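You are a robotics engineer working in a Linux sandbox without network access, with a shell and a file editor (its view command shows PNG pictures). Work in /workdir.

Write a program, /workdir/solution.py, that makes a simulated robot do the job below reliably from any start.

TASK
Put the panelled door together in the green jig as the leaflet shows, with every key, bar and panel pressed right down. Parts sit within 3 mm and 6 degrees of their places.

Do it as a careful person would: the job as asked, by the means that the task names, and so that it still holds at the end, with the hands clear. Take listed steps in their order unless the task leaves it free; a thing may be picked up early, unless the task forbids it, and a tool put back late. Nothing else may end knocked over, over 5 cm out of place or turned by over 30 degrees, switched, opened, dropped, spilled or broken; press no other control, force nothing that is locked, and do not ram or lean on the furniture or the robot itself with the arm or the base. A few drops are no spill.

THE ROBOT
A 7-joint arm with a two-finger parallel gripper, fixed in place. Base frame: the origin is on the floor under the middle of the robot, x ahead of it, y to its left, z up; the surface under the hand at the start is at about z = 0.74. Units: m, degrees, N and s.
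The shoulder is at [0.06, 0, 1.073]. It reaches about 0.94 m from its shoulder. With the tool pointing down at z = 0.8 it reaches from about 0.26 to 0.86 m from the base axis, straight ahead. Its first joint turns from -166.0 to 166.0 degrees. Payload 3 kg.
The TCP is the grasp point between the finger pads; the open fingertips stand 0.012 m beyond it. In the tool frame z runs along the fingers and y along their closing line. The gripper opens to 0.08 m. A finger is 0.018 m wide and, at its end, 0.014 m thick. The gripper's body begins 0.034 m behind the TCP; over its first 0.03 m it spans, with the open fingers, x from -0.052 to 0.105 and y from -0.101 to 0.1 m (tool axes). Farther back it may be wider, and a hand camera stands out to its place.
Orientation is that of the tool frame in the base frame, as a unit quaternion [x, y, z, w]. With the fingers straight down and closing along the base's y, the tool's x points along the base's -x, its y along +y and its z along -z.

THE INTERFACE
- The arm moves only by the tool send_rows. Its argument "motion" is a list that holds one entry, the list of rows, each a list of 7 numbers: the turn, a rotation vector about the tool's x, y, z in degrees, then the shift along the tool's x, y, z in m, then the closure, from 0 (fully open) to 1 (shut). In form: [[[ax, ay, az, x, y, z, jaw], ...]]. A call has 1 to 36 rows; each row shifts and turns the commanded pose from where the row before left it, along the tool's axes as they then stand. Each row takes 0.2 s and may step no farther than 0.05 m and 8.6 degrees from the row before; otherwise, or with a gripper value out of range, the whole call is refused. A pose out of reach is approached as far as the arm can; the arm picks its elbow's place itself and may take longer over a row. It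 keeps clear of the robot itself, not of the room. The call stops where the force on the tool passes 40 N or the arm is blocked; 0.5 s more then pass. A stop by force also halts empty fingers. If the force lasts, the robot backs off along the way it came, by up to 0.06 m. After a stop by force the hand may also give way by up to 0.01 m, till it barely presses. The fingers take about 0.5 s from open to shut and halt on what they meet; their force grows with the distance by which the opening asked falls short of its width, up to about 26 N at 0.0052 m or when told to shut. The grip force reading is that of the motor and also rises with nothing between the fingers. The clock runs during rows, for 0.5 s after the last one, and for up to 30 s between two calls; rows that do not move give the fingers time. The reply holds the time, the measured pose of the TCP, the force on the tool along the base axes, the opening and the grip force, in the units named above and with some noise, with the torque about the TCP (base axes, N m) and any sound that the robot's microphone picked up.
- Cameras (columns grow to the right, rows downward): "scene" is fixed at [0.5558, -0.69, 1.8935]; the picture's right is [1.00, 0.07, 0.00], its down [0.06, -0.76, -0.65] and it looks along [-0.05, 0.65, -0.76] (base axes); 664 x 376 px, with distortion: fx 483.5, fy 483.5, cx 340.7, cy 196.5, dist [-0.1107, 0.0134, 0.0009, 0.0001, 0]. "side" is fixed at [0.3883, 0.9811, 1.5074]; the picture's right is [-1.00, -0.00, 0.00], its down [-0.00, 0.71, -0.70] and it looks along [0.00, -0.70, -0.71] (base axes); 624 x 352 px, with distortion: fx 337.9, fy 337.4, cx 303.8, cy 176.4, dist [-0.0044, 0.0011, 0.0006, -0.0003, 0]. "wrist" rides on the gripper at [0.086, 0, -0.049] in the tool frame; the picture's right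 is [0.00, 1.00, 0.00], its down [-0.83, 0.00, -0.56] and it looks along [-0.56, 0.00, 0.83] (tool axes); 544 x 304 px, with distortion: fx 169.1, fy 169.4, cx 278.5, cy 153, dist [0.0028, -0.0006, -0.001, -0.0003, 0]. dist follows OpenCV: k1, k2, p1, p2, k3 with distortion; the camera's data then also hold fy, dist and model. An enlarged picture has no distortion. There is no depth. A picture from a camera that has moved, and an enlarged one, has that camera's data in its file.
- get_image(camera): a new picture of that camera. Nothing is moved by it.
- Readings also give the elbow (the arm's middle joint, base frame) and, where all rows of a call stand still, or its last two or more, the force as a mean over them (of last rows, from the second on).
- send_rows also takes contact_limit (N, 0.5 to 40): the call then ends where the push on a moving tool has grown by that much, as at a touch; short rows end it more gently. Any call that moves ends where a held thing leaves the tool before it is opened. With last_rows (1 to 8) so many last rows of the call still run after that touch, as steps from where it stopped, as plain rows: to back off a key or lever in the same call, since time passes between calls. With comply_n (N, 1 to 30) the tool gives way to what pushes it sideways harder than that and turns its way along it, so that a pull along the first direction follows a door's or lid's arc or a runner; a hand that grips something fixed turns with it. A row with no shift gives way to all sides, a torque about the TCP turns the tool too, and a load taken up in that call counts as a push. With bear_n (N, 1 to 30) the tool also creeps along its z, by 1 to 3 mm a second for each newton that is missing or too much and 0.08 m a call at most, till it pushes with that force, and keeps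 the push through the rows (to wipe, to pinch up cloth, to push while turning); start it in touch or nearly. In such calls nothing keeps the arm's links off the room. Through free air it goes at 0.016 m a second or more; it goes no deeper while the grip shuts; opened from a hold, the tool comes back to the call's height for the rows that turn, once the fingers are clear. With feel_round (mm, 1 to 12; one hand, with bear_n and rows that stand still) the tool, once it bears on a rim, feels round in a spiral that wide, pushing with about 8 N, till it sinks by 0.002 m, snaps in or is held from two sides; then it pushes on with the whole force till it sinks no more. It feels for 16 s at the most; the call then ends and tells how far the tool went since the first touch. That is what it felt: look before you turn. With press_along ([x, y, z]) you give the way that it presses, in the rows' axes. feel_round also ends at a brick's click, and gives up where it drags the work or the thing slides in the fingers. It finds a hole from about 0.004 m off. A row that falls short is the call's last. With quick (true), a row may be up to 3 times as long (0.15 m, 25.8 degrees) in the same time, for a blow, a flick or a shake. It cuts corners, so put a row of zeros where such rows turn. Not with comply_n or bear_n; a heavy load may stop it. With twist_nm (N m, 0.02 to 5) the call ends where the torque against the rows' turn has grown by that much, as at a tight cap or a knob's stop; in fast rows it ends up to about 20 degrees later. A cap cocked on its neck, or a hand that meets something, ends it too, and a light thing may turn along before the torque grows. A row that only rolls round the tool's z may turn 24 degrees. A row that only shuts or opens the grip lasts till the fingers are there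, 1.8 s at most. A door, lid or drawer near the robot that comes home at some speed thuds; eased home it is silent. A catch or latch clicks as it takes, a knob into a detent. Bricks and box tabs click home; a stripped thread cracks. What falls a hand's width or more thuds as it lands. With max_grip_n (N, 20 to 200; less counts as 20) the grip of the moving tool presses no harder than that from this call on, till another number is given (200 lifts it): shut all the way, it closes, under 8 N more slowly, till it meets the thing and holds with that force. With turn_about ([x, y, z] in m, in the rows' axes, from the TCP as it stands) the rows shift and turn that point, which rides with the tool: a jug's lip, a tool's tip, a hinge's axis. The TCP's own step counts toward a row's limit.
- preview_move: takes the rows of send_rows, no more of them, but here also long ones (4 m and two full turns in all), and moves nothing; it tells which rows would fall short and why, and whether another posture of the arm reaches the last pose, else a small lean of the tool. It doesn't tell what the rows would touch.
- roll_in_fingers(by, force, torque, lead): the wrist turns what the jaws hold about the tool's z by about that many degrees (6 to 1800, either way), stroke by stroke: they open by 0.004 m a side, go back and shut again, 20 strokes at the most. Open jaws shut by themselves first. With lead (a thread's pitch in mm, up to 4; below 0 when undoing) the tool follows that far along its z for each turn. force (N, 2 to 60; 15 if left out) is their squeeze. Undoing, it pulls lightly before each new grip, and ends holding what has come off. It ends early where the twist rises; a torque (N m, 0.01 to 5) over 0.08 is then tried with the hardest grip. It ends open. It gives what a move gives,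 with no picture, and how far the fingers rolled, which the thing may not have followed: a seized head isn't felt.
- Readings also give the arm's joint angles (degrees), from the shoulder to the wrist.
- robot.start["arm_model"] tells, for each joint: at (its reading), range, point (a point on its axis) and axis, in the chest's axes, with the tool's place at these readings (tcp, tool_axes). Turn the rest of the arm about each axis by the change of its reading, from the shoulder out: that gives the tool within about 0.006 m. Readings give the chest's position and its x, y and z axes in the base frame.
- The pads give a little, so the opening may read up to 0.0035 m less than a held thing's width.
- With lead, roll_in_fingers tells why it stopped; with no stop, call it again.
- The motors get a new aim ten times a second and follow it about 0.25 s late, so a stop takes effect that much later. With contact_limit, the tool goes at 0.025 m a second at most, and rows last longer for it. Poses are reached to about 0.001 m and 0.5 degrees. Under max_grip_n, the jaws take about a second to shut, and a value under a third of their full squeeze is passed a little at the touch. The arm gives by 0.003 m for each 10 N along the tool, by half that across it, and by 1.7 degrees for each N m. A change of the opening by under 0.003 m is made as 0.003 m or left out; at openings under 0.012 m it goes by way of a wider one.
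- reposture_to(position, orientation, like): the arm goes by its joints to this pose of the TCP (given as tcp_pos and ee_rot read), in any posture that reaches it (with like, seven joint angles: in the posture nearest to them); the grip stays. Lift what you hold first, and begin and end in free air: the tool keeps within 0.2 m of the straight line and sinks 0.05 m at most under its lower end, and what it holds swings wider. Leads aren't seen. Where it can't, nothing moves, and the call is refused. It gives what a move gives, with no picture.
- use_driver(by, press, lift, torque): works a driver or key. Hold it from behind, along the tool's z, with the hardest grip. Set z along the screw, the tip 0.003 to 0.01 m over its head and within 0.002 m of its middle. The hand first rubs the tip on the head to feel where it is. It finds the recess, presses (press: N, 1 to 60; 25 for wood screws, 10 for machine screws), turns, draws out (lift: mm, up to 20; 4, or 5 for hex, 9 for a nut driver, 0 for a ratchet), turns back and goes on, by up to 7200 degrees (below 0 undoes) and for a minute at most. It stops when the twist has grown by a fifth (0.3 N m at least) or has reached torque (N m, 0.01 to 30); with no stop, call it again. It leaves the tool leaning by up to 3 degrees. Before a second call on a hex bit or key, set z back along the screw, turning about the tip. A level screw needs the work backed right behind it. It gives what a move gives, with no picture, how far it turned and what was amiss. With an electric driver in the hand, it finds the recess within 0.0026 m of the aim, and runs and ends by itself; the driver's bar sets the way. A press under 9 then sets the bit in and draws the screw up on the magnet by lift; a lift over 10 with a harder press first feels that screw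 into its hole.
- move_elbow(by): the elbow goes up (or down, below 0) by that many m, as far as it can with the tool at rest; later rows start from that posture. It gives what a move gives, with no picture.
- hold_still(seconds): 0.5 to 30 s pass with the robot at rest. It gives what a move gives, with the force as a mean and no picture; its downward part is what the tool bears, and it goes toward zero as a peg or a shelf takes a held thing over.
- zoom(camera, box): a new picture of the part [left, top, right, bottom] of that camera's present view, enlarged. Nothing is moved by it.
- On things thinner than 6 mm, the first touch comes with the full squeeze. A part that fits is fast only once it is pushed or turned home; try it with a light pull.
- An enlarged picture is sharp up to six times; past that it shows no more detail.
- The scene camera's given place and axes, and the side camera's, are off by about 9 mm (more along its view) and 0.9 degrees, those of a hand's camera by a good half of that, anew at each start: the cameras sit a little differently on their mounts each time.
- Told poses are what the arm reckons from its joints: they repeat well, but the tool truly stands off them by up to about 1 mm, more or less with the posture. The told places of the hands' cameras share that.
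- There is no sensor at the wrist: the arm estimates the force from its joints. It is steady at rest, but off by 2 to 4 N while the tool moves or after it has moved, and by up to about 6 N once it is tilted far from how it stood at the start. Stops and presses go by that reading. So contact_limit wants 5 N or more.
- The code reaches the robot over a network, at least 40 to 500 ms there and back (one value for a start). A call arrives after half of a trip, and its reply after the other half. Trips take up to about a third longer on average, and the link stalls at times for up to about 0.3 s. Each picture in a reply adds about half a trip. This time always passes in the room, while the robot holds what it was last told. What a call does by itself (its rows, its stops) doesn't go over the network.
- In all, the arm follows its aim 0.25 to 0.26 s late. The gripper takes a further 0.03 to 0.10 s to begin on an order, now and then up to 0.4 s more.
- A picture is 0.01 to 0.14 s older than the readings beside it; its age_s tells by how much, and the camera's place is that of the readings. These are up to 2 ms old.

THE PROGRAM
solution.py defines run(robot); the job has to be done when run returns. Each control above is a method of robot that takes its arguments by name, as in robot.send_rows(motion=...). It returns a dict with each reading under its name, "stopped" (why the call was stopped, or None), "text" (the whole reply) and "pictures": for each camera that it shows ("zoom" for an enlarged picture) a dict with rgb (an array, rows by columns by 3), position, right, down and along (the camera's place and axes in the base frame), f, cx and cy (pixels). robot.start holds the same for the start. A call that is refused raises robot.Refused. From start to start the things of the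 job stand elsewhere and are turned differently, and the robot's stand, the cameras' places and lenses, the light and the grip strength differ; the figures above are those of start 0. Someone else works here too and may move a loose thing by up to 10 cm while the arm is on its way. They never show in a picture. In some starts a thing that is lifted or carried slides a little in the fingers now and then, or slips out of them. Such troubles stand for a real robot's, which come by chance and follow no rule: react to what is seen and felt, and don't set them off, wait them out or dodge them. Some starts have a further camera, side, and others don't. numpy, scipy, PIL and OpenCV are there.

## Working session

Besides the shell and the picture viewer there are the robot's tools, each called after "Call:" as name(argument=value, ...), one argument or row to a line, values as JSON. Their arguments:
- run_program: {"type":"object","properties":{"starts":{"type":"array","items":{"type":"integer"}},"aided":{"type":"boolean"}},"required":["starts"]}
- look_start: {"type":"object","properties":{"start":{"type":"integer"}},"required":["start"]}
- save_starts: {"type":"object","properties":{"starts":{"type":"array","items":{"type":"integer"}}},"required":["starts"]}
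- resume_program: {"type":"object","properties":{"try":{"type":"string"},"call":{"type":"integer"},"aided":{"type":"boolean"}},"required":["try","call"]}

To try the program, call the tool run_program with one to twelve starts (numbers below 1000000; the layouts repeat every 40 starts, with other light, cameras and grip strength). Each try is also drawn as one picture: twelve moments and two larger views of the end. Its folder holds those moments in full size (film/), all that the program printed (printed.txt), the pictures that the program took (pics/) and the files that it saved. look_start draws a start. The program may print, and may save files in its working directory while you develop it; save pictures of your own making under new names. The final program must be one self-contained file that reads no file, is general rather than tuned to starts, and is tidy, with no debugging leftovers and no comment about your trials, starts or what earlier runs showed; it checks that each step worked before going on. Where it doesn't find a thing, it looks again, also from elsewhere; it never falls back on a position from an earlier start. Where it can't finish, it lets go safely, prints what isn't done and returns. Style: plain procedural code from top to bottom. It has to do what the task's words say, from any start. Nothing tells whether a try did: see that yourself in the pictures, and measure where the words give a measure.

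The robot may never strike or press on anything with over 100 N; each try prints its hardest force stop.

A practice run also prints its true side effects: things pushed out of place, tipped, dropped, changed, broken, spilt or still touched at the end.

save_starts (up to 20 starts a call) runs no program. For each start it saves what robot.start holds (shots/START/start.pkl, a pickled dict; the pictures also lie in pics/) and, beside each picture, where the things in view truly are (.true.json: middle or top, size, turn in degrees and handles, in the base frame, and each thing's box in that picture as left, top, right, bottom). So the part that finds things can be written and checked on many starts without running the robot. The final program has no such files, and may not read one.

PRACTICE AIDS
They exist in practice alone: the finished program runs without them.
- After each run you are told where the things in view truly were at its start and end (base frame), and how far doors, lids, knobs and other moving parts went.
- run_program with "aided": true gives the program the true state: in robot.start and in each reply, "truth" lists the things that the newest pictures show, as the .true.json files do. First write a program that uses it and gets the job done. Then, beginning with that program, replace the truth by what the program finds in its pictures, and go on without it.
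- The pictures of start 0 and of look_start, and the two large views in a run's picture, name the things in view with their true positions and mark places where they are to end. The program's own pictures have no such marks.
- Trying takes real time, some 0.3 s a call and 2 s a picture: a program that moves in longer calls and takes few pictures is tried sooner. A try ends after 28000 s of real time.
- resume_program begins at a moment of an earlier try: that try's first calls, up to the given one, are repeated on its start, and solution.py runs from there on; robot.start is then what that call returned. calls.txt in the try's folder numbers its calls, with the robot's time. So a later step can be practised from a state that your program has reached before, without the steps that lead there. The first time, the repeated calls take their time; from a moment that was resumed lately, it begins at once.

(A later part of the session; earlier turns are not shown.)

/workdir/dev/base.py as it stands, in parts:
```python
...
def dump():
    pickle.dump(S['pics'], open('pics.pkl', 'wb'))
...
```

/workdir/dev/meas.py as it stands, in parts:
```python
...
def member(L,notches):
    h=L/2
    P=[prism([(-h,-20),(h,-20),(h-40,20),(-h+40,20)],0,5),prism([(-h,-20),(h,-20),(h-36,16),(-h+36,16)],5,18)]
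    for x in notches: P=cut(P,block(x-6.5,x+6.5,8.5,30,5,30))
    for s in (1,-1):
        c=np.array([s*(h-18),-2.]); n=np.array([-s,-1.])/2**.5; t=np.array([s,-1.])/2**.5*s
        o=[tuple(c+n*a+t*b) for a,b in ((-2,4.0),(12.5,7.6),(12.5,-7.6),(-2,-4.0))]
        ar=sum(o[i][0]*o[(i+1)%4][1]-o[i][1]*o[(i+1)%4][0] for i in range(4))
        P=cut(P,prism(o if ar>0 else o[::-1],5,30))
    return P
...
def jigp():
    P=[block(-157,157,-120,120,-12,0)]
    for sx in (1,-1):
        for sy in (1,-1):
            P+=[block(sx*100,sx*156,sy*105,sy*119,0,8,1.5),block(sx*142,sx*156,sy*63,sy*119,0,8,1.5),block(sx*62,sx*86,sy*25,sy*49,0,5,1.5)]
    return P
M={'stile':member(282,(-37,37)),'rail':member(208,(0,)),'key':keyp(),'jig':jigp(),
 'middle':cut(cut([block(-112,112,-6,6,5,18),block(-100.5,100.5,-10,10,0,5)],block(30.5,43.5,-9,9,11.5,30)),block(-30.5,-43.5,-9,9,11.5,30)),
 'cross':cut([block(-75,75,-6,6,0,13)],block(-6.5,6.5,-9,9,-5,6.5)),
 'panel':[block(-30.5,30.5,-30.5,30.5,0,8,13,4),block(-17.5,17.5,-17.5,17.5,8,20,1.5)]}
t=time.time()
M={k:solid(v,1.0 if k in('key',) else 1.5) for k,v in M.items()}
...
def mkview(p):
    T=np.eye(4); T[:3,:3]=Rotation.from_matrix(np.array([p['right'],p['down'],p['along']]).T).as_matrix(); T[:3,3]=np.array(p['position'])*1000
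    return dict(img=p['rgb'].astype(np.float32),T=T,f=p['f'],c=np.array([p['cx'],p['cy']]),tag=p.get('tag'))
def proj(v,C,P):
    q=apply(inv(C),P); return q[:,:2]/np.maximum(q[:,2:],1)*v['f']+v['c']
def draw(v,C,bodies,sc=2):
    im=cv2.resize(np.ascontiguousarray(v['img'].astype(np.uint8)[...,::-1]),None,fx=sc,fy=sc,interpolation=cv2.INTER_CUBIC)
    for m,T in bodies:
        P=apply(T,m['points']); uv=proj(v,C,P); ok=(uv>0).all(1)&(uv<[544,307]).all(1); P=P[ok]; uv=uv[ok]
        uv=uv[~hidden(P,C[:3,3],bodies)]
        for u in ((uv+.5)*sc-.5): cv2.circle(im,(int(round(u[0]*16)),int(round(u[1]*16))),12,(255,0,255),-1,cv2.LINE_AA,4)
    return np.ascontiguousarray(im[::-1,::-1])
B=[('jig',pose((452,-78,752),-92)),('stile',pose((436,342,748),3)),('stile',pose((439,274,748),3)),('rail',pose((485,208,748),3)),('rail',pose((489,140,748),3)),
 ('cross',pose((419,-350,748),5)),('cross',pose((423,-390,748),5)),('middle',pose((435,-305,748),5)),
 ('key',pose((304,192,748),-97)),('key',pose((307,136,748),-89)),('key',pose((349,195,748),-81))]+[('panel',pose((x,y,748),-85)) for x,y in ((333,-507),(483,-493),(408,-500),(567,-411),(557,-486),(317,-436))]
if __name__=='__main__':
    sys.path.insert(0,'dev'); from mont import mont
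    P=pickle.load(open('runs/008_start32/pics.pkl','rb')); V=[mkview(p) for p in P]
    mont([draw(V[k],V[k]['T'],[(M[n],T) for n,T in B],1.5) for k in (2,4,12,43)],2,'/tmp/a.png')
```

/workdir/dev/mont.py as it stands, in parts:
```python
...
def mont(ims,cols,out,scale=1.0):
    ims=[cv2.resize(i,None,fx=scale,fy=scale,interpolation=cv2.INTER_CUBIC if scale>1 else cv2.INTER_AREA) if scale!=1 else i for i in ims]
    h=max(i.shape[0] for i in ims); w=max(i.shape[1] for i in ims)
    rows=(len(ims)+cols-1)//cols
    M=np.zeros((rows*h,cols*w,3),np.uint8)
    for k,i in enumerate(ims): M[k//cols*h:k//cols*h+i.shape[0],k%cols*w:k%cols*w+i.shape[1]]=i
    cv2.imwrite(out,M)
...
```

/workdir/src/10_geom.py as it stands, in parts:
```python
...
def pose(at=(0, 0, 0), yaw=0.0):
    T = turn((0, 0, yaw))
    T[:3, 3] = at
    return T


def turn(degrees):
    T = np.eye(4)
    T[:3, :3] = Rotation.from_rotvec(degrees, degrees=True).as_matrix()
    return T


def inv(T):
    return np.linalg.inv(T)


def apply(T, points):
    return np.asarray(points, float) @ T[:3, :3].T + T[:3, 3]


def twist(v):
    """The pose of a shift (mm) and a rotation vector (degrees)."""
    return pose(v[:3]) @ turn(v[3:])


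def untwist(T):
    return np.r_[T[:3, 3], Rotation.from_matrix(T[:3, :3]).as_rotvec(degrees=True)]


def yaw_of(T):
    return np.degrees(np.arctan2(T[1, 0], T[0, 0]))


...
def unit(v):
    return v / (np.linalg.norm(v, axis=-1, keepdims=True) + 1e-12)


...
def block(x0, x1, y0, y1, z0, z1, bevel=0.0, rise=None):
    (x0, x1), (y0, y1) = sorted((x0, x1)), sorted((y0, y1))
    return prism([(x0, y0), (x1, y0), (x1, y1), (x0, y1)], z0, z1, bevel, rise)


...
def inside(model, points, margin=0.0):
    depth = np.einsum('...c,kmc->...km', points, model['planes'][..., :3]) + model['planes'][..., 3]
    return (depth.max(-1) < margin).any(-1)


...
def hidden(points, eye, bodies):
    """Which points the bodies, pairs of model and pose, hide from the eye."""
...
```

View /tmp/a.png

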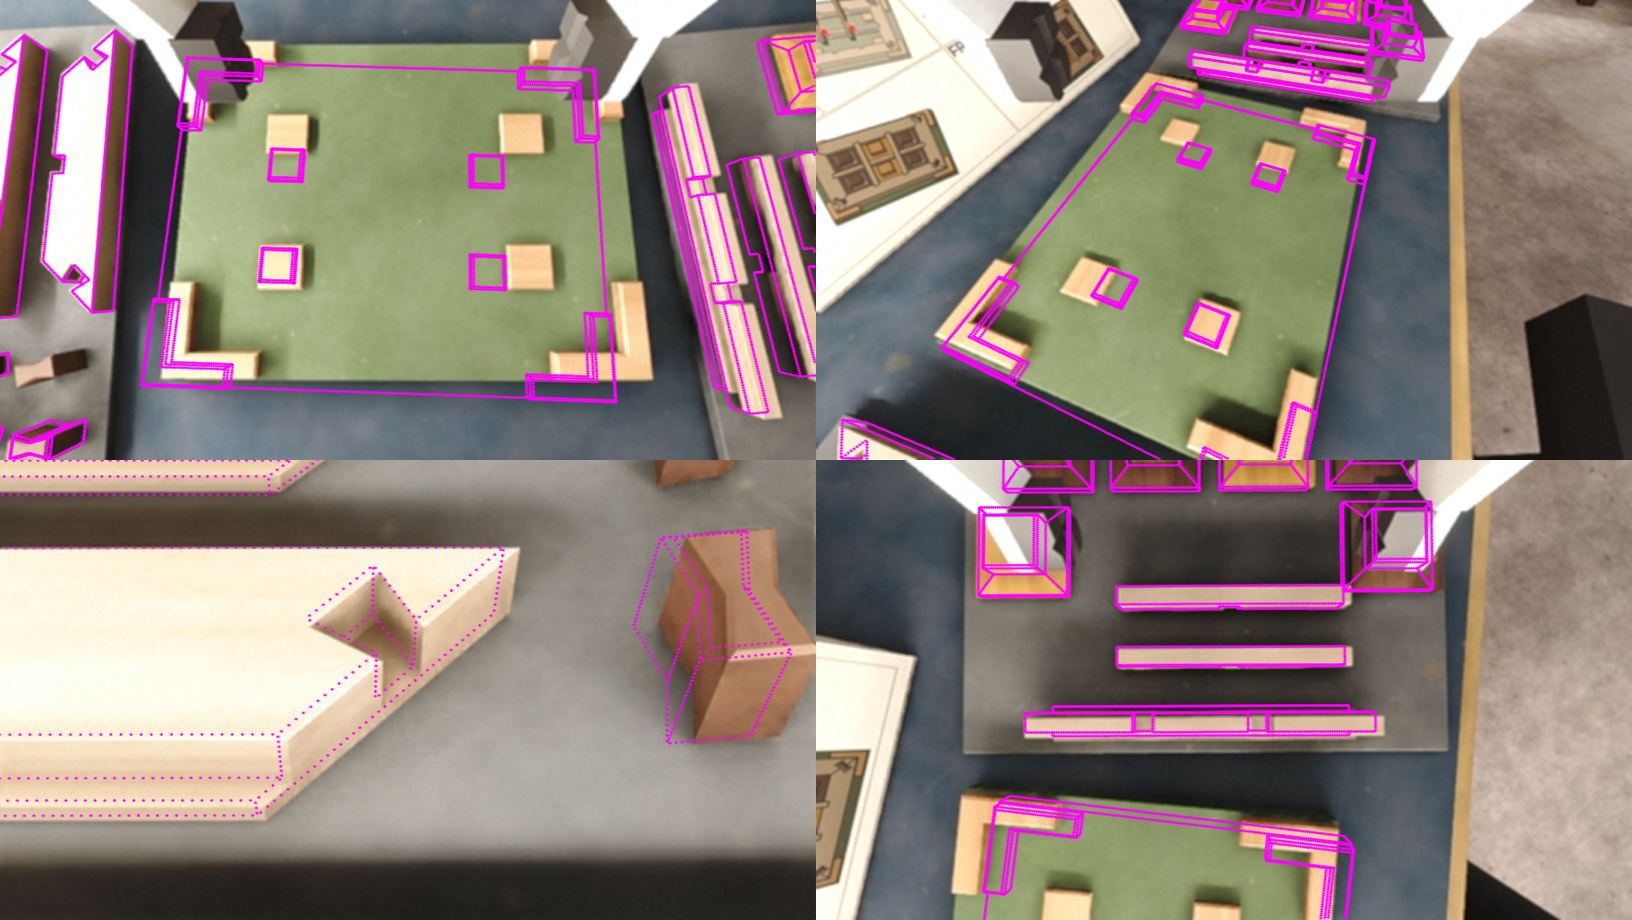

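```bash
cd /workdir; cat > dev/ba.py <<'E'
exec(open('/workdir/dev/meas.py').read().split("if __name__")[0])
import scipy.sparse as sp, scipy.sparse.linalg as spl
sys.path.insert(0,'dev'); from mont import mont
def faces(m):
    allp=np.unique(m['planes'].reshape(-1,4).round(5)+0.0,axis=0); ids={}; out=[]
    for P,D in zip(m['points'],m['ways']):
        c=allp[(np.abs(allp[:,:3]@P+allp[:,3])<0.01)&(np.abs(allp[:,:3]@D)<1e-3)]; f=[]
        for pl in c:
            n=pl[:3]; u=np.cross(n,D)
            for s in(1,-1):
                a=inside(m,np.array([P+s*u*0.2-n*0.01,P+s*u*0.2+n*0.01]))
                if a[0] and not a[1]: f.append(tuple(pl.round(3)+0.0))
        f=list(dict.fromkeys(f))
        if len(f)!=2 or np.linalg.norm(np.cross(f[0][:3],f[1][:3]))<0.05: out.append((-1,-1,np.zeros(3),np.zeros(3))); continue
        A=np.linalg.inv(np.array([f[0][:3],f[1][:3],D]))
        out.append((ids.setdefault(f[0],len(ids)),ids.setdefault(f[1],len(ids)),A[:,0],A[:,1]))
    m['ids']=ids; m['fi']=np.array([o[:2] for o in out]); m['fv']=np.array([o[2:] for o in out]); m['off']=np.zeros(len(ids))
for m in M.values(): faces(m)
def fingers(v,C):
    return []
def match(v,C,m,T,bodies,reach,minsep):
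    loc=m['points']+(m['fv']*m['off'][m['fi']][...,None]).sum(1)
    P=apply(T,loc); uv=proj(v,C,P); q=apply(inv(C),P)
    ok=(uv>reach+3).all(1)&(uv<np.array([544,307])-reach-4).all(1)&(q[:,2]>50)&(q[:,2]<420)&(m['fi'][:,0]>=0)
    ray=q[:,:2]/q[:,2:]; ok&=~((ray[:,1]>0.30)&(np.abs(ray[:,0])>0.28))
    i=np.flatnonzero(ok)
    if len(i)<10: return None
    i=i[~hidden(apply(T,m['points'][i]),C[:3,3],bodies)]
    if len(i)<10: return None
    P,uv,q=P[i],uv[i],q[i]; t=unit(proj(v,C,P+0.1*m['ways'][i]@T[:3,:3].T)-uv); n=t[:,::-1]*[-1,1]
    d=uv[None]-uv[:,None]; dn=np.abs((d*n[:,None]).sum(-1)); dt=np.abs((d*t[:,None]).sum(-1))
    step=1.5*v['f']/q[:,2]
    sep=np.where((dt<np.maximum(step[:,None]*0.6,1.5))&(dn>0.3),dn,99).min(1)
    s=np.arange(-reach-1,reach+2)
    prof=0
    for a in(-1.5,0,1.5):
        xy=(uv[:,None]+a*t[:,None]+s[None,:,None]*n[:,None]).astype(np.float32)
        prof=prof+cv2.remap(v['img'],xy[...,0],xy[...,1],cv2.INTER_CUBIC)/3
    g=np.linalg.norm(prof[:,2:]-prof[:,:-2],axis=-1)/2; s=s[1:-1]
    pk=(g[:,1:-1]>=g[:,2:])&(g[:,1:-1]>g[:,:-2])
    sc=pk*np.minimum(g[:,1:-1],25)*np.exp(-0.5*(s[1:-1]/(reach*0.5))**2)
    k=sc.argmax(1)+1; r=np.arange(len(k)); a,b,c=g[r,k-1],g[r,k],g[r,k+1]
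    d=s[k]+0.5*(a-c)/np.minimum(a-2*b+c,-1e-6)
    w=np.clip((b-2.5)/10,0,1)*(sc.max(1)>0)*(sep>minsep)*np.minimum(step/3,1)
    gq=np.c_[n,-(n*q[:,:2]).sum(1)/q[:,2]]*(v['f']/q[:,2:])
    k=w>0
    return i[k],P[k],q[k],gq[k],d[k],w[k],n[k]
def ba(V,B,X,iters,shape=False,viewsig=(0.3,0.05),prior=None,use=None):
    names=list(M); offs=np.cumsum([0]+[len(M[n]['off']) for n in names])
    nb=len(B); o_b=10; o_v=o_b+6*nb; o_s=o_v+6*len(V); N=o_s+offs[-1]
    for reach,minsep in iters:
        H=np.zeros((N,N)); b=np.zeros(N); bodies=[(M[n],T) for n,T in B]; rs=[]
        for vi,v in enumerate(V):
            v.setdefault('e',np.zeros(6)); v.setdefault('f0',v['f']); v.setdefault('c0',v['c'].copy())
            v['f']=v['f0']*(1+X['k'][0]); v['c']=v['c0']+X['k'][1:3]
            C=v['T']@twist(v['e'])@X['X']; v['C']=C
            rc=int(max(3,round(reach*v['f']/200)))
            for bi,(n,T) in enumerate(B):
                if use and n not in use: continue
                m=M[n]; r=match(v,C,m,T,bodies,rc,minsep)
                if r is None or len(r[0])<5: continue
                i,P,q,gq,d,w,nn=r
                w=w/(1+(d/max(0.5,rc/5))**2)**2*0.3
                gw=gq@C[:3,:3].T; rad=np.pi/180
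                Jc=-np.c_[gq,np.cross(q,gq)*rad]; Jo=np.c_[gw,np.cross(P-T[:3,3],gw)*rad]
                Jk=np.c_[(nn*q[:,:2]/q[:,2:]).sum(1)*v['f0'],nn,0*d]
                Js=np.zeros((len(i),len(m['off']))); gl=gw@T[:3,:3]
                for a in(0,1): Js[np.arange(len(i)),m['fi'][i,a]]+=(gl*m['fv'][i,a]).sum(1)
                J=np.c_[Jc,Jk,Jo,Jc,Js]; k=names.index(n)
                idx=np.r_[0:10,o_b+6*bi:o_b+6*bi+6,o_v+6*vi:o_v+6*vi+6,o_s+offs[k]:o_s+offs[k+1]]
                H[np.ix_(idx,idx)]+=J.T@(J*w[:,None]); b[idx]+=J.T@(w*d); rs.append(np.abs(d))
        info=np.diag(H).copy()
        sig=np.r_[[5]*3,[1]*3,(0.01,1,1,1) if shape else [1e-6]*4,np.tile([5,5,.3,.02,.02,3],nb),np.tile([viewsig[0]]*3+[viewsig[1]]*3,len(V)),[0.3 if shape else 1e-4]*offs[-1]]
        x0=np.zeros(N); x0[o_v:o_s]=np.concatenate([v['e'] for v in V]); x0[o_s:]=np.concatenate([M[n]['off'] for n in names])
        for bi,(n,T) in enumerate(B):
            if n!='jig': x0[o_b+6*bi+2]=T[2,3]-748
            else: sig[o_b+6*bi+2]=3
            x0[o_b+6*bi+3:o_b+6*bi+5]=np.degrees([-T[1,2],T[0,2]])
        for k,n in enumerate(names):
            for pl,j in M[n]['ids'].items():
                if pl[3]==0 and abs(pl[2])==1: sig[o_s+offs[k]+j]=1e-3
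        dx=np.linalg.solve(H+np.diag(sig**-2.),b-x0*sig**-2.)
        X['X']=X['X']@twist(dx[:6]); X['k']=X['k']+dx[6:10]
        for bi,(n,T) in enumerate(B):
            e=dx[o_b+6*bi:o_b+6*bi+6]; T[:3,3]+=e[:3]; T[:3,:3]=turn(e[3:])[:3,:3]@T[:3,:3]
        for vi,v in enumerate(V): v['e']=v['e']+dx[o_v+6*vi:o_v+6*vi+6]
        for k,n in enumerate(names): M[n]['off']+=dx[o_s+offs[k]:o_s+offs[k+1]]; M[n]['info']=info[o_s+offs[k]:o_s+offs[k+1]]
        print(reach,'med',np.median(np.concatenate(rs)).round(3),'X',untwist(X['X']),'k',X['k']*[100,1,1,1],'view sd',np.std([v['e'] for v in V],0))
def ortho(v,C,T,xr,yr,z,res):
    xs,ys=np.meshgrid(np.arange(*xr,res),np.arange(*yr,res)); uv=proj(v,C,apply(T,np.c_[xs.ravel(),ys.ravel(),np.full(xs.size,z)])).reshape(*xs.shape,2).astype(np.float32)
    return cv2.remap(v['img'],uv[...,0],uv[...,1],cv2.INTER_CUBIC).clip(0,255).astype(np.uint8)[...,::-1]
if __name__=='__main__':
    P=pickle.load(open('runs/008_start32/pics.pkl','rb')); V=[mkview(p) for p in P]
    X={'X':np.eye(4),'k':np.zeros(4)}
    ba(V,B,X,[(6,0)]*4+[(4,0)]*3,viewsig=(0.01,0.01),use=[n for n in M if n!='jig'])
    ba(V,B,X,[(3,0)]*3+[(1.5,2)]*3,use=[n for n in M if n!='jig'])
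    for n,T in B: print(n,T[:3,3],yaw_of(T))
    pickle.dump((X,B,[v['e'] for v in V]),open('dev/ba1.pkl','wb'))
    bodies=[(M[n],T) for n,T in B]
    mont([ortho(V[k],V[k]['C'],pose((450,-90,0),-90),(-180,180),(-140,140),750,0.5) for k in (2,5)]+[draw(V[k],V[k]['C'],bodies,1.3) for k in (12,36)],2,'/tmp/a.png')
E
time python3 dev/ba.py
```

```text
0.5223524570465088 {'stile': ((9, 8, 4), 1423), 'rail': ((8, 8, 4), 1068), 'key': ((2, 9, 4), 374), 'jig': ((13, 10, 4), 4172), 'middle': ((5, 6, 4), 1356), 'cross': ((3, 6, 4), 512), 'panel': ((2, 10, 4), 696)}
6 med 1.98 X [ 0.9   0.8   0.51  0.21 -0.02 -0.06] k [-0.  0. -0.  0.] view sd [0.   0.   0.   0.02 0.01 0.  ]
6 med 1.643 X [ 1.62  1.18  1.29  0.31  0.   -0.09] k [-0.  0. -0.  0.] view sd [0.   0.   0.   0.02 0.01 0.  ]
6 med 1.303 X [ 1.92  1.11  2.18  0.28  0.08 -0.09] k [-0.  0. -0.  0.] view sd [0.   0.   0.   0.01 0.02 0.  ]
6 med 1.109 X [ 1.93  0.88  2.9   0.2   0.18 -0.08] k [-0.  0. -0.  0.] view sd [0.   0.   0.   0.01 0.02 0.  ]
4 med 0.911 X [ 1.78  0.66  3.33  0.14  0.28 -0.07] k [-0.  0. -0.  0.] view sd [0.   0.   0.   0.01 0.01 0.  ]
4 med 0.839 X [ 1.53  0.33  3.82  0.06  0.39 -0.04] k [-0.  0. -0.  0.] view sd [0.   0.   0.   0.01 0.01 0.  ]
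4 med 0.716 X [ 1.38  0.13  4.16 -0.    0.45 -0.04] k [-0.  0. -0.  0.] view sd [0.   0.   0.   0.01 0.01 0.  ]
3 med 0.573 X [ 1.42  0.04  4.41  0.01  0.45 -0.  ] k [-0.  0. -0.  0.] view sd [0.08 0.14 0.21 0.02 0.01 0.02]
3 med 0.467 X [1.45 0.04 4.44 0.   0.45 0.01] k [-0.  0. -0.  0.] view sd [0.11 0.17 0.25 0.03 0.02 0.02]
3 med 0.423 X [ 1.48  0.02  4.46 -0.01  0.44  0.01] k [-0.  0. -0.  0.] view sd [0.12 0.18 0.26 0.03 0.02 0.03]
1.5 med 0.348 X [ 1.49 -0.08  4.56 -0.04  0.44  0.01] k [-0. -0. -0.  0.] view sd [0.12 0.15 0.22 0.02 0.01 0.02]
1.5 med 0.331 X [ 1.5  -0.13  4.61 -0.05  0.44 -0.  ] k [-0. -0. -0.  0.] view sd [0.12 0.15 0.2  0.02 0.01 0.02]
1.5 med 0.32 X [ 1.5  -0.16  4.64 -0.06  0.44 -0.  ] k [-0. -0. -0.  0.] view sd [0.12 0.15 0.19 0.02 0.01 0.02]
jig [452. -78. 752.] -92.0
stile [436.64 342.58 748.26] 3.0572984540660872
stile [440.25 274.73 748.1 ] 3.0287388446435934
rail [485.82 208.86 747.99] 3.0141418326448983
rail [490.15 141.69 747.57] 3.9817411405692784
cross [ 419.69 -349.11  748.04] 5.231278198388688
cross [ 423.35 -388.93  748.01] 5.31407245114719
middle [ 435.46 -303.51  748.16] 5.257518620358508
key [304.23 193.21 748.14] -97.07241623342007
key [308.87 134.97 748.07] -71.47335354552662
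key [349.14 195.6  748.27] -81.00500449872871
panel [ 333.57 -505.8   748.24] -84.74571185368347
panel [ 483.35 -491.88  748.17] -84.7106713807975
panel [ 408.21 -498.83  748.57] -84.72294036705539
panel [ 568.38 -409.87  748.35] -84.3896457498941
panel [ 558.21 -484.63  748.  ] -84.48315758532293
panel [ 317.   -435.39  748.31] -84.76421781183473
real	0m47.559s
user	1m12.556s
sys	0m0.542s
```

View /tmp/a.png

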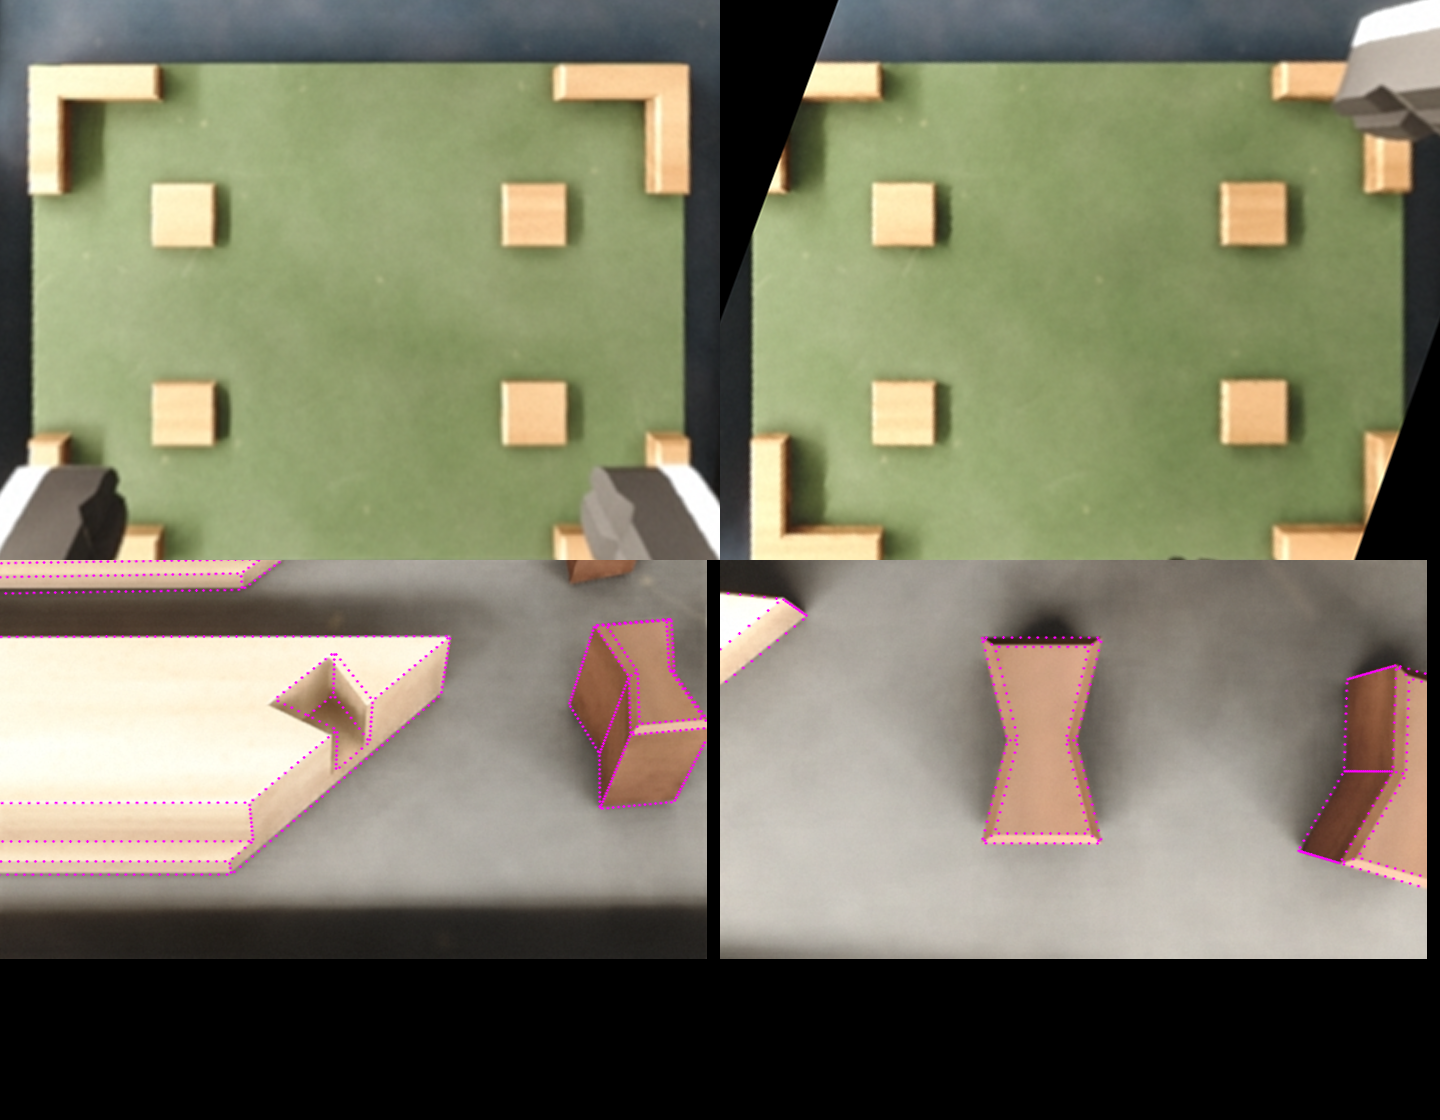

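```bash
cd /workdir; python3 - <<'E'
s=open('dev/meas.py').read()
s=s.replace("P=[block(-157,157,-120,120,-12,0)]","P=[block(-160,160,-123,123,-12,0)]")
s=s.replace("block(sx*100,sx*156,sy*105,sy*119,0,8,1.5),block(sx*142,sx*156,sy*63,sy*119,0,8,1.5),block(sx*62,sx*86,sy*25,sy*49,0,5,1.5)","block(sx*95,sx*158,sy*105,sy*121,0,9,1.5),block(sx*142,sx*158,sy*58,sy*121,0,9,1.5),block(sx*70,sx*100,sy*33,sy*63,0,5,1.5)")
s=s.replace("pose((452,-78,752),-92)","pose((467,-90,752),-90)")
open('dev/meas.py','w').write(s)
E
cat > dev/ba2.py <<'E'
exec(open('/workdir/dev/ba.py').read().split("if __name__=='__main__':\n    P=pickle")[0])
P=pickle.load(open('runs/008_start32/pics.pkl','rb')); V=[mkview(p) for p in P]
X,B1,E=pickle.load(open('dev/ba1.pkl','rb'))
B[1:]=B1[1:]
B[4]=('rail',pose((489.6,140.9,748),3.03)); B[9]=('key',pose((307.6,136.9,748),-89))
for v,e in zip(V,E): v['e']=e
ba(V[:12],B,X,[(5,0)]*5,viewsig=(0.05,0.01))
ba(V,B,X,[(3,0)]*4+[(2,0)]*2+[(1.5,2.5)]*6,shape=True)
for n,T in B: print(n,T[:3,3],yaw_of(T))
for n,m in M.items():
    print(n,'; '.join('(%.2f %.2f %.2f) %.2f%+.2f'%(*pl[:3],-pl[3],m['off'][j]) for pl,j in sorted(m['ids'].items()) if m['info'][j]>15))
pickle.dump((X,B,[v['e'] for v in V]),open('dev/ba2.pkl','wb'))
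bodies=[(M[n],T) for n,T in B]
mont([draw(V[k],V[k]['C'],bodies,1.5) for k in (8,9,53,42)],2,'/tmp/a.png')
E
time python3 dev/ba2.py | tail -27
```

```text
1.5 med 0.19 X [ 1.49 -0.65  4.49 -0.07  0.39 -0.02] k [ 0.2  -0.51 -0.56  0.  ] view sd [0.11 0.24 0.16 0.03 0.02 0.02]
1.5 med 0.187 X [ 1.48 -0.64  4.51 -0.07  0.39 -0.02] k [ 0.2  -0.51 -0.53  0.  ] view sd [0.11 0.25 0.16 0.03 0.02 0.02]
1.5 med 0.185 X [ 1.48 -0.64  4.52 -0.08  0.39 -0.02] k [ 0.21 -0.51 -0.51  0.  ] view sd [0.11 0.26 0.16 0.03 0.02 0.02]
jig [465.78 -88.95 753.55] -90.02231464390162
stile [436.63 342.92 748.45] 3.0619273569670753
stile [440.27 275.   748.32] 3.044086020406802
rail [486.27 209.42 748.22] 3.0414638346419376
rail [489.91 141.4  748.2 ] 3.051635613925554
cross [ 419.69 -349.5   747.72] 5.258468304679027
cross [ 423.31 -389.24  747.72] 5.3050067080443135
middle [ 435.47 -303.71  748.07] 5.2756469213538795
key [304.02 193.25 748.15] -96.98406565262172
key [307.16 137.37 748.1 ] -89.33980680825417
key [349.09 195.67 748.21] -81.02527048274037
panel [ 333.58 -505.92  748.18] -84.78905790812153
panel [ 483.21 -492.12  748.25] -84.69689503081537
panel [ 408.4  -499.    748.31] -84.7170568970158
panel [ 568.16 -409.99  748.39] -84.65048261020887
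panel [ 558.08 -485.56  748.09] -84.70155094241566
panel [ 317.01 -435.36  748.29] -84.73556512012055
stile (-1.00 0.00 0.00) 30.50+0.05; (-1.00 0.00 0.00) -43.50+0.03; (-0.71 0.71 0.00) 85.56-0.03; (-0.71 0.71 0.00) 73.06-0.01; (0.00 -1.00 0.00) 20.00+0.19; (0.00 0.00 -1.00) -0.00-0.00; (0.00 0.00 1.00) 18.00-0.71; (0.00 0.00 1.00) 5.00-0.56; (0.00 1.00 0.00) 20.00-0.10; (0.00 1.00 0.00) 16.00+0.02; (0.00 1.00 0.00) 8.50+0.05; (0.71 0.71 0.00) 85.56-0.06; (0.71 0.71 0.00) 73.06+0.01; (1.00 0.00 0.00) 30.50-0.01; (1.00 0.00 0.00) -43.50+0.00
rail (-1.00 0.00 0.00) -6.50+0.38; (-0.71 0.71 0.00) 59.40+0.11; (-0.71 0.71 0.00) 46.90+0.14; (-0.52 -0.86 0.00) 41.72-0.83; (0.00 -1.00 0.00) 20.00+0.40; (0.00 0.00 -1.00) -0.00-0.00; (0.00 0.00 1.00) 18.00-0.77; (0.00 0.00 1.00) 5.00-0.63; (0.00 1.00 0.00) 20.00-0.26; (0.00 1.00 0.00) 16.00-0.25; (0.00 1.00 0.00) 8.50-0.24; (0.71 0.71 0.00) 59.40-0.23; (0.86 0.52 0.00) -79.07+0.79; (1.00 0.00 0.00) -6.50-0.33
key (-1.00 0.00 0.00) 12.00+0.06; (-0.71 0.00 0.71) 25.31-0.24; (-0.24 -0.97 0.00) 3.88+0.02; (-0.24 0.97 0.00) 3.88+0.05; (-0.17 -0.69 0.71) 19.57-0.25; (-0.17 0.69 0.71) 19.57-0.25; (0.00 0.00 -1.00) -0.00-0.00; (0.00 0.00 1.00) 25.00-0.57; (0.17 -0.69 0.71) 19.57-0.24; (0.17 0.69 0.71) 19.57-0.25; (0.24 -0.97 0.00) 3.88+0.06; (0.24 0.97 0.00) 3.88+0.05; (0.71 0.00 0.71) 25.31-0.21; (1.00 0.00 0.00) 12.00+0.03
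jig (-1.00 0.00 0.00) 160.00+0.34; (-1.00 0.00 0.00) -70.00-0.19; (-1.00 0.00 0.00) -95.00-0.54; (-1.00 0.00 0.00) -142.00+0.50; (-0.71 0.00 0.71) 117.03-0.18; (-0.71 0.00 0.71) 73.19+0.34; (-0.71 0.00 0.71) -47.02-0.43; (-0.71 0.00 0.71) -61.87-0.12; (-0.71 0.00 0.71) -95.11-0.47; (0.00 -1.00 0.00) 123.00+0.17; (0.00 -1.00 0.00) 121.00-0.81; (0.00 -1.00 0.00) 63.00+0.46; (0.00 -1.00 0.00) -58.00-0.51; (0.00 -1.00 0.00) -105.00+0.28; (0.00 -0.71 0.71) 90.86+0.02; (0.00 -0.71 0.71) 47.02+0.02; (0.00 -0.71 0.71) -35.71-0.05; (0.00 0.00 -1.00) 12.00-0.68; (0.00 0.00 1.00) 9.00-1.03; (0.00 0.00 1.00) 5.00-0.72; (0.00 0.00 1.00) -0.00+0.00; (0.00 0.71 0.71) 90.86-0.23; (0.00 0.71 0.71) 47.02+0.03; (0.00 0.71 0.71) -35.71-0.41; (0.00 0.71 0.71) -68.94+0.66; (0.00 1.00 0.00) 123.00-0.07; (0.00 1.00 0.00) -105.00+0.51; (0.71 0.00 0.71) 117.03-0.18; (0.71 0.00 0.71) 73.19+0.01; (0.71 0.00 0.71) -95.11+0.22; (1.00 0.00 0.00) 160.00-0.03; (1.00 0.00 0.00) 158.00-0.74; (1.00 0.00 0.00) 100.00+0.43; (1.00 0.00 0.00) -142.00-0.07
middle (-1.00 0.00 0.00) 112.00+0.05; (-1.00 0.00 0.00) 30.50-0.06; (-1.00 0.00 0.00) -43.50+0.00; (0.00 -1.00 0.00) 10.00-0.03; (0.00 -1.00 0.00) 6.00-0.30; (0.00 0.00 -1.00) -0.00-0.00; (0.00 0.00 -1.00) -5.00+0.20; (0.00 0.00 1.00) 18.00-0.22; (0.00 0.00 1.00) 11.50-0.42; (0.00 0.00 1.00) 5.00-0.21; (0.00 1.00 0.00) 10.00+0.15; (0.00 1.00 0.00) 6.00-0.48; (1.00 0.00 0.00) 30.50-0.12; (1.00 0.00 0.00) -43.50-0.09
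cross (-1.00 0.00 0.00) 75.00+0.11; (-1.00 0.00 0.00) -6.50+0.05; (0.00 -1.00 0.00) 6.00-0.40; (0.00 0.00 -1.00) -0.00+0.00; (0.00 0.00 -1.00) -6.50-0.10; (0.00 0.00 1.00) 13.00+0.13; (0.00 1.00 0.00) 6.00-0.40; (1.00 0.00 0.00) 75.00+0.14
panel (-1.00 0.00 0.00) 30.50+0.06; (-1.00 0.00 0.00) 17.50-0.34; (-0.71 0.00 0.71) 25.46-0.72; (-0.29 0.00 0.96) 12.79+0.19; (0.00 -1.00 0.00) 30.50+0.13; (0.00 -1.00 0.00) 17.50-0.29; (0.00 -0.71 0.71) 25.46-0.70; (0.00 -0.29 0.96) 12.79+0.13; (0.00 0.00 -1.00) -0.00-0.00; (0.00 0.00 1.00) 20.00-0.60; (0.00 0.29 0.96) 12.79+0.12; (0.00 0.71 0.71) 25.46-0.71; (0.00 1.00 0.00) 30.50+0.15; (0.00 1.00 0.00) 17.50-0.30; (0.29 0.00 0.96) 12.79+0.12; (0.71 0.00 0.71) 25.46-0.73; (1.00 0.00 0.00) 30.50+0.12; (1.00 0.00 0.00) 17.50-0.38
real	2m11.704s
user	2m43.620s
sys	0m12.587s
```

View /tmp/a.png

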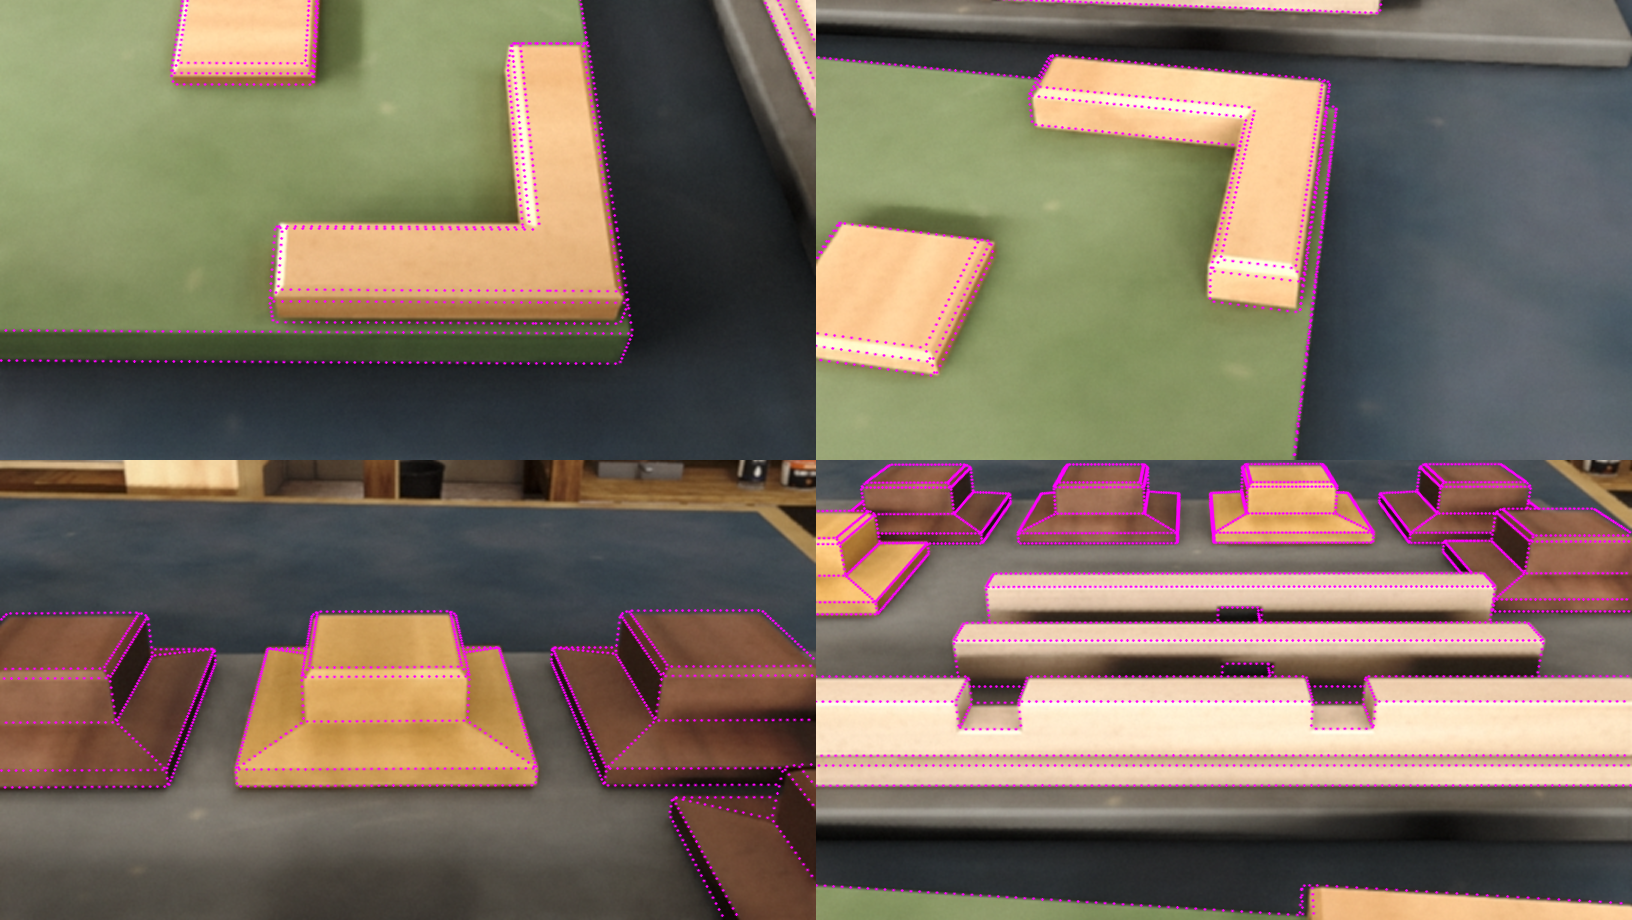

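```bash
cd /workdir; python3 - <<'E'
s=open('dev/meas.py').read()
s=s.replace("block(sx*95,sx*158,sy*105,sy*121,0,9,1.5),block(sx*142,sx*158,sy*58,sy*121,0,9,1.5),block(sx*70,sx*100,sy*33,sy*63,0,5,1.5)","block(sx*95.5,sx*157.5,sy*104.5,sy*120.5,0,8.5,1.5),block(sx*141.5,sx*157.5,sy*58.5,sy*120.5,0,8.5,1.5),block(sx*70.5,sx*100.5,sy*33.5,sy*63.5,0,4.5,1.5)")
s=s.replace("block(-160,160,-123,123,-12,0)","block(-160,160,-123,123,-12,0)")
s=s.replace("c=np.array([s*(h-18),-2.])","c=np.array([s*(h-18.5),-1.5])")
s=s.replace("block(-17.5,17.5,-17.5,17.5,8,20,1.5)","block(-17,17,-17,17,8,20,2)").replace("block(-30.5,30.5,-30.5,30.5,0,8,13,4)","block(-30.5,30.5,-30.5,30.5,0,8,13.5,4)")
s=s.replace("block(-112,112,-6,6,5,18)","block(-112,112,-6,6,5,18,0.6)").replace("block(-75,75,-6,6,0,13)","block(-75,75,-6,6,0,13,0.6)")
open('dev/meas.py','w').write(s)
s=open('dev/ba.py').read()
s=s.replace("(0.01,1,1,1) if shape else [1e-6]*4","[1e-6]*4").replace("[0.3 if shape else 1e-4]","[0.5 if shape else 1e-4]")
open('dev/ba.py','w').write(s)
E
cat > dev/ba3.py <<'E'
exec(open('/workdir/dev/ba.py').read().split("if __name__=='__main__':\n    P=pickle")[0])
P=pickle.load(open('runs/008_start32/pics.pkl','rb')); V=[mkview(p) for p in P]
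X,B,E=pickle.load(open('dev/ba2.pkl','rb'))
X['k']=np.array([0,-.5,-.5,0])
for v,e in zip(V,E): v['e']=e
ba(V,B,X,[(2,0)]*3)
ba(V,B,X,[(1.3,3)]*7,shape=True)
for n,T in B: print(n,T[:3,3],yaw_of(T),end=' | ')
for n,m in M.items():
    print('\n',n,'; '.join('(%.2f %.2f %.2f) %.2f%+.2f'%(*pl[:3],-pl[3],m['off'][j]) for pl,j in sorted(m['ids'].items()) if m['info'][j]>3).replace('0.00','0').replace('1.00','1'))
pickle.dump((X,B,[v['e'] for v in V]),open('dev/ba3.pkl','wb'))
bodies=[(M[n],T) for n,T in B]
mont([draw(V[k],V[k]['C'],bodies,1.5) for k in (14,15,24,10)],2,'/tmp/a.png')
E
export OMP_NUM_THREADS=1; time python3 dev/ba3.py | tail -16
```

```text
1.3 med 0.163 X [ 1.45 -0.66  5.23 -0.07  0.4  -0.01] k [ 0.  -0.5 -0.5  0. ] view sd [0.12 0.27 0.18 0.03 0.02 0.02]
1.3 med 0.162 X [ 1.45 -0.66  5.23 -0.07  0.4  -0.01] k [ 0.  -0.5 -0.5  0. ] view sd [0.12 0.27 0.18 0.03 0.02 0.02]
jig [465.68 -88.99 753.7 ] -90.03514424356993 | stile [436.59 342.92 748.38] 3.0552043597847143 | stile [440.23 275.06 748.26] 3.043420137913865 | rail [485.99 209.28 748.35] 3.03240345815621 | rail [489.61 141.3  748.17] 3.035082978423362 | cross [ 419.68 -349.12  747.8 ] 5.303472886590587 | cross [ 423.34 -388.97  747.66] 5.309379196989519 | middle [ 435.49 -303.57  748.02] 5.226322502520463 | key [304.2  193.28 748.16] -96.99307192719948 | key [307.23 137.44 748.06] -89.36854122807412 | key [349.18 195.69 748.2 ] -81.01699308947437 | panel [ 333.67 -505.68  748.22] -84.79962337926257 | panel [ 483.1  -491.93  748.31] -84.69580575360851 | panel [ 408.39 -498.79  748.34] -84.72892658076704 | panel [ 568.02 -409.85  748.43] -84.68221033678017 | panel [ 557.85 -484.96  748.23] -84.71009288963793 | panel [ 317.09 -435.08  748.3 ] -84.7309598539154 | 
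 stile (-1 0 0) 30.50+0.01; (-1 0 0) -43.50+0.02; (-0.86 0.52 0) -110.08+0.57; (-0.71 0.71 0) 85.56-0.22; (-0.71 0.71 0) 73.06-0.15; (-0.52 -0.86 0) 60.12-0.29; (0 -1 0) 20+0.30; (0 0 -1) -0-0; (0 0 1) 18.00-0.77; (0 0 1) 5.00-0.59; (0 1 0) 20-0.22; (0 1 0) 16.00-0.10; (0 1 0) 8.50-0.03; (0.52 -0.86 0) 60.12-0.39; (0.71 0.71 0) 85.56-0.18; (0.71 0.71 0) 73.06-0.10; (0.86 0.52 0) -110.08+0.46; (1 0 0) 30.50+0.01; (1 0 0) -43.50+0.10

 rail (-1 0 0) -6.50+0.23; (-0.71 0.71 0) 59.40-0; (-0.71 0.71 0) 46.90+0.03; (-0.52 -0.86 0) 41.03-0.41; (0 -1 0) 20+0.27; (0 0 -1) -0-0; (0 0 1) 18.00-1.03; (0 0 1) 5.00-0.73; (0 1 0) 20-0.16; (0 1 0) 16.00-0.14; (0 1 0) 8.50-0.12; (0.71 0.71 0) 59.40-0.09; (0.71 0.71 0) 46.90+0.03; (0.86 0.52 0) -78.38+0.46; (1 0 0) -6.50-0.17

 key (-1 0 0) 12.00+0.05; (-0.71 0 0.71) 25.31-0.33; (-0.24 -0.97 0) 3.88+0.02; (-0.24 0.97 0) 3.88+0.04; (-0.17 -0.69 0.71) 19.57-0.32; (-0.17 0.69 0.71) 19.57-0.32; (0 0 -1) -0-0; (0 0 1) 25.00-0.67; (0.17 -0.69 0.71) 19.57-0.31; (0.17 0.69 0.71) 19.57-0.32; (0.24 -0.97 0) 3.88+0.05; (0.24 0.97 0) 3.88+0.04; (0.71 0 0.71) 25.31-0.30; (1 0 0) 12.00+0.01

 jig (-1 0 0) 160+0.26; (-1 0 0) 157.50-0.04; (-1 0 0) -70.50-0.05; (-1 0 0) -95.50-0.55; (-1 0 0) -141.50+0.04; (-0.71 0 0.71) 116.32+0.37; (-0.71 0 0.71) -47.73-0.10; (-0.71 0 0.71) -62.58-0.05; (-0.71 0 0.71) -95.11+0.37; (0 -1 0) 123.00-0.07; (0 -1 0) 120.50-0.30; (0 -1 0) 63.50+0.06; (0 -1 0) -33.50+0.16; (0 -1 0) -58.50-0.38; (0 -1 0) -104.50+0.04; (0 -0.71 0.71) 90.16+0.18; (0 -0.71 0.71) 47.02-0.04; (0 -0.71 0.71) -21.57+0.01; (0 -0.71 0.71) -36.42+0.02; (0 -0.71 0.71) -68.94+0.27; (0 0 -1) 12.00-0.20; (0 0 1) 8.50+0.61; (0 0 1) 4.50-0.39; (0 0 1) -0-0; (0 0.71 0.71) 90.16+0.31; (0 0.71 0.71) 47.02-0.07; (0 0.71 0.71) -21.57+0.18; (0 0.71 0.71) -36.42+0.02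; (0 0.71 0.71) -68.94+0.43; (0 1 0) 123.00-0.21; (0 1 0) -58.50-0.55; (0 1 0) -104.50+0.08; (0.71 0 0.71) 116.32+0.26; (0.71 0 0.71) 73.19+0.05; (0.71 0 0.71) -47.73-0.12; (0.71 0 0.71) -95.11+0.35; (1 0 0) 160-0.14; (1 0 0) 157.50-0.21; (1 0 0) 100.50+0.16; (1 0 0) -95.50-0.09; (1 0 0) -141.50+0.10

 middle (-1 0 0) 112.00-0.01; (-1 0 0) 100.50-0.26; (-1 0 0) 30.50-0.08; (-1 0 0) -43.50-0.01; (-0.71 0 0.71) 91.50+0.19; (0 -1 0) 10+0.13; (0 -1 0) 6.00+0.03; (0 -0.71 0.71) 16.55-0.11; (0 0 -1) -0-0; (0 0 -1) -5.00+0.38; (0 0 1) 18.00+0.10; (0 0 1) 11.50-0.29; (0 0 1) 5.00-0.15; (0 0.71 0.71) 16.55+0.38; (0 1 0) 10-0.02; (0 1 0) 6.00-0.17; (1 0 0) 112.00+0.04; (1 0 0) 30.50-0.27; (1 0 0) -43.50-0.02

 cross (-1 0 0) 75.00-0.02; (-1 0 0) -6.50+0.15; (-0.71 0 0.71) 61.80+0.49; (0 -1 0) 6.00-0.35; (0 -0.71 0.71) 13.01+0.19; (0 0 -1) -0+0; (0 0 -1) -6.50-0.09; (0 0 1) 13.00+0.21; (0 0.71 0.71) 13.01+0.28; (0 1 0) 6.00-0.42; (0.71 0 0.71) 61.80+0.61; (1 0 0) 75.00-0.01; (1 0 0) -6.50+0.05

 panel (-1 0 0) 30.50+0.07; (-1 0 0) 17.00+0.10; (-0.71 0 0.71) 24.75-0.17; (-0.28 0 0.96) 12.50+0.10; (0 -1 0) 30.50+0.11; (0 -1 0) 17.00+0.15; (0 -0.71 0.71) 24.75-0.15; (0 -0.28 0.96) 12.50+0.04; (0 0 -1) -0-0; (0 0 1) 20-0.78; (0 0.28 0.96) 12.50+0.03; (0 0.71 0.71) 24.75-0.17; (0 1 0) 30.50+0.13; (0 1 0) 17.00+0.14; (0.28 0 0.96) 12.50+0.03; (0.71 0 0.71) 24.75-0.17; (1 0 0) 30.50+0.11; (1 0 0) 17.00+0.07
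real	1m39.294s
user	1m28.217s
sys	0m9.160s
```

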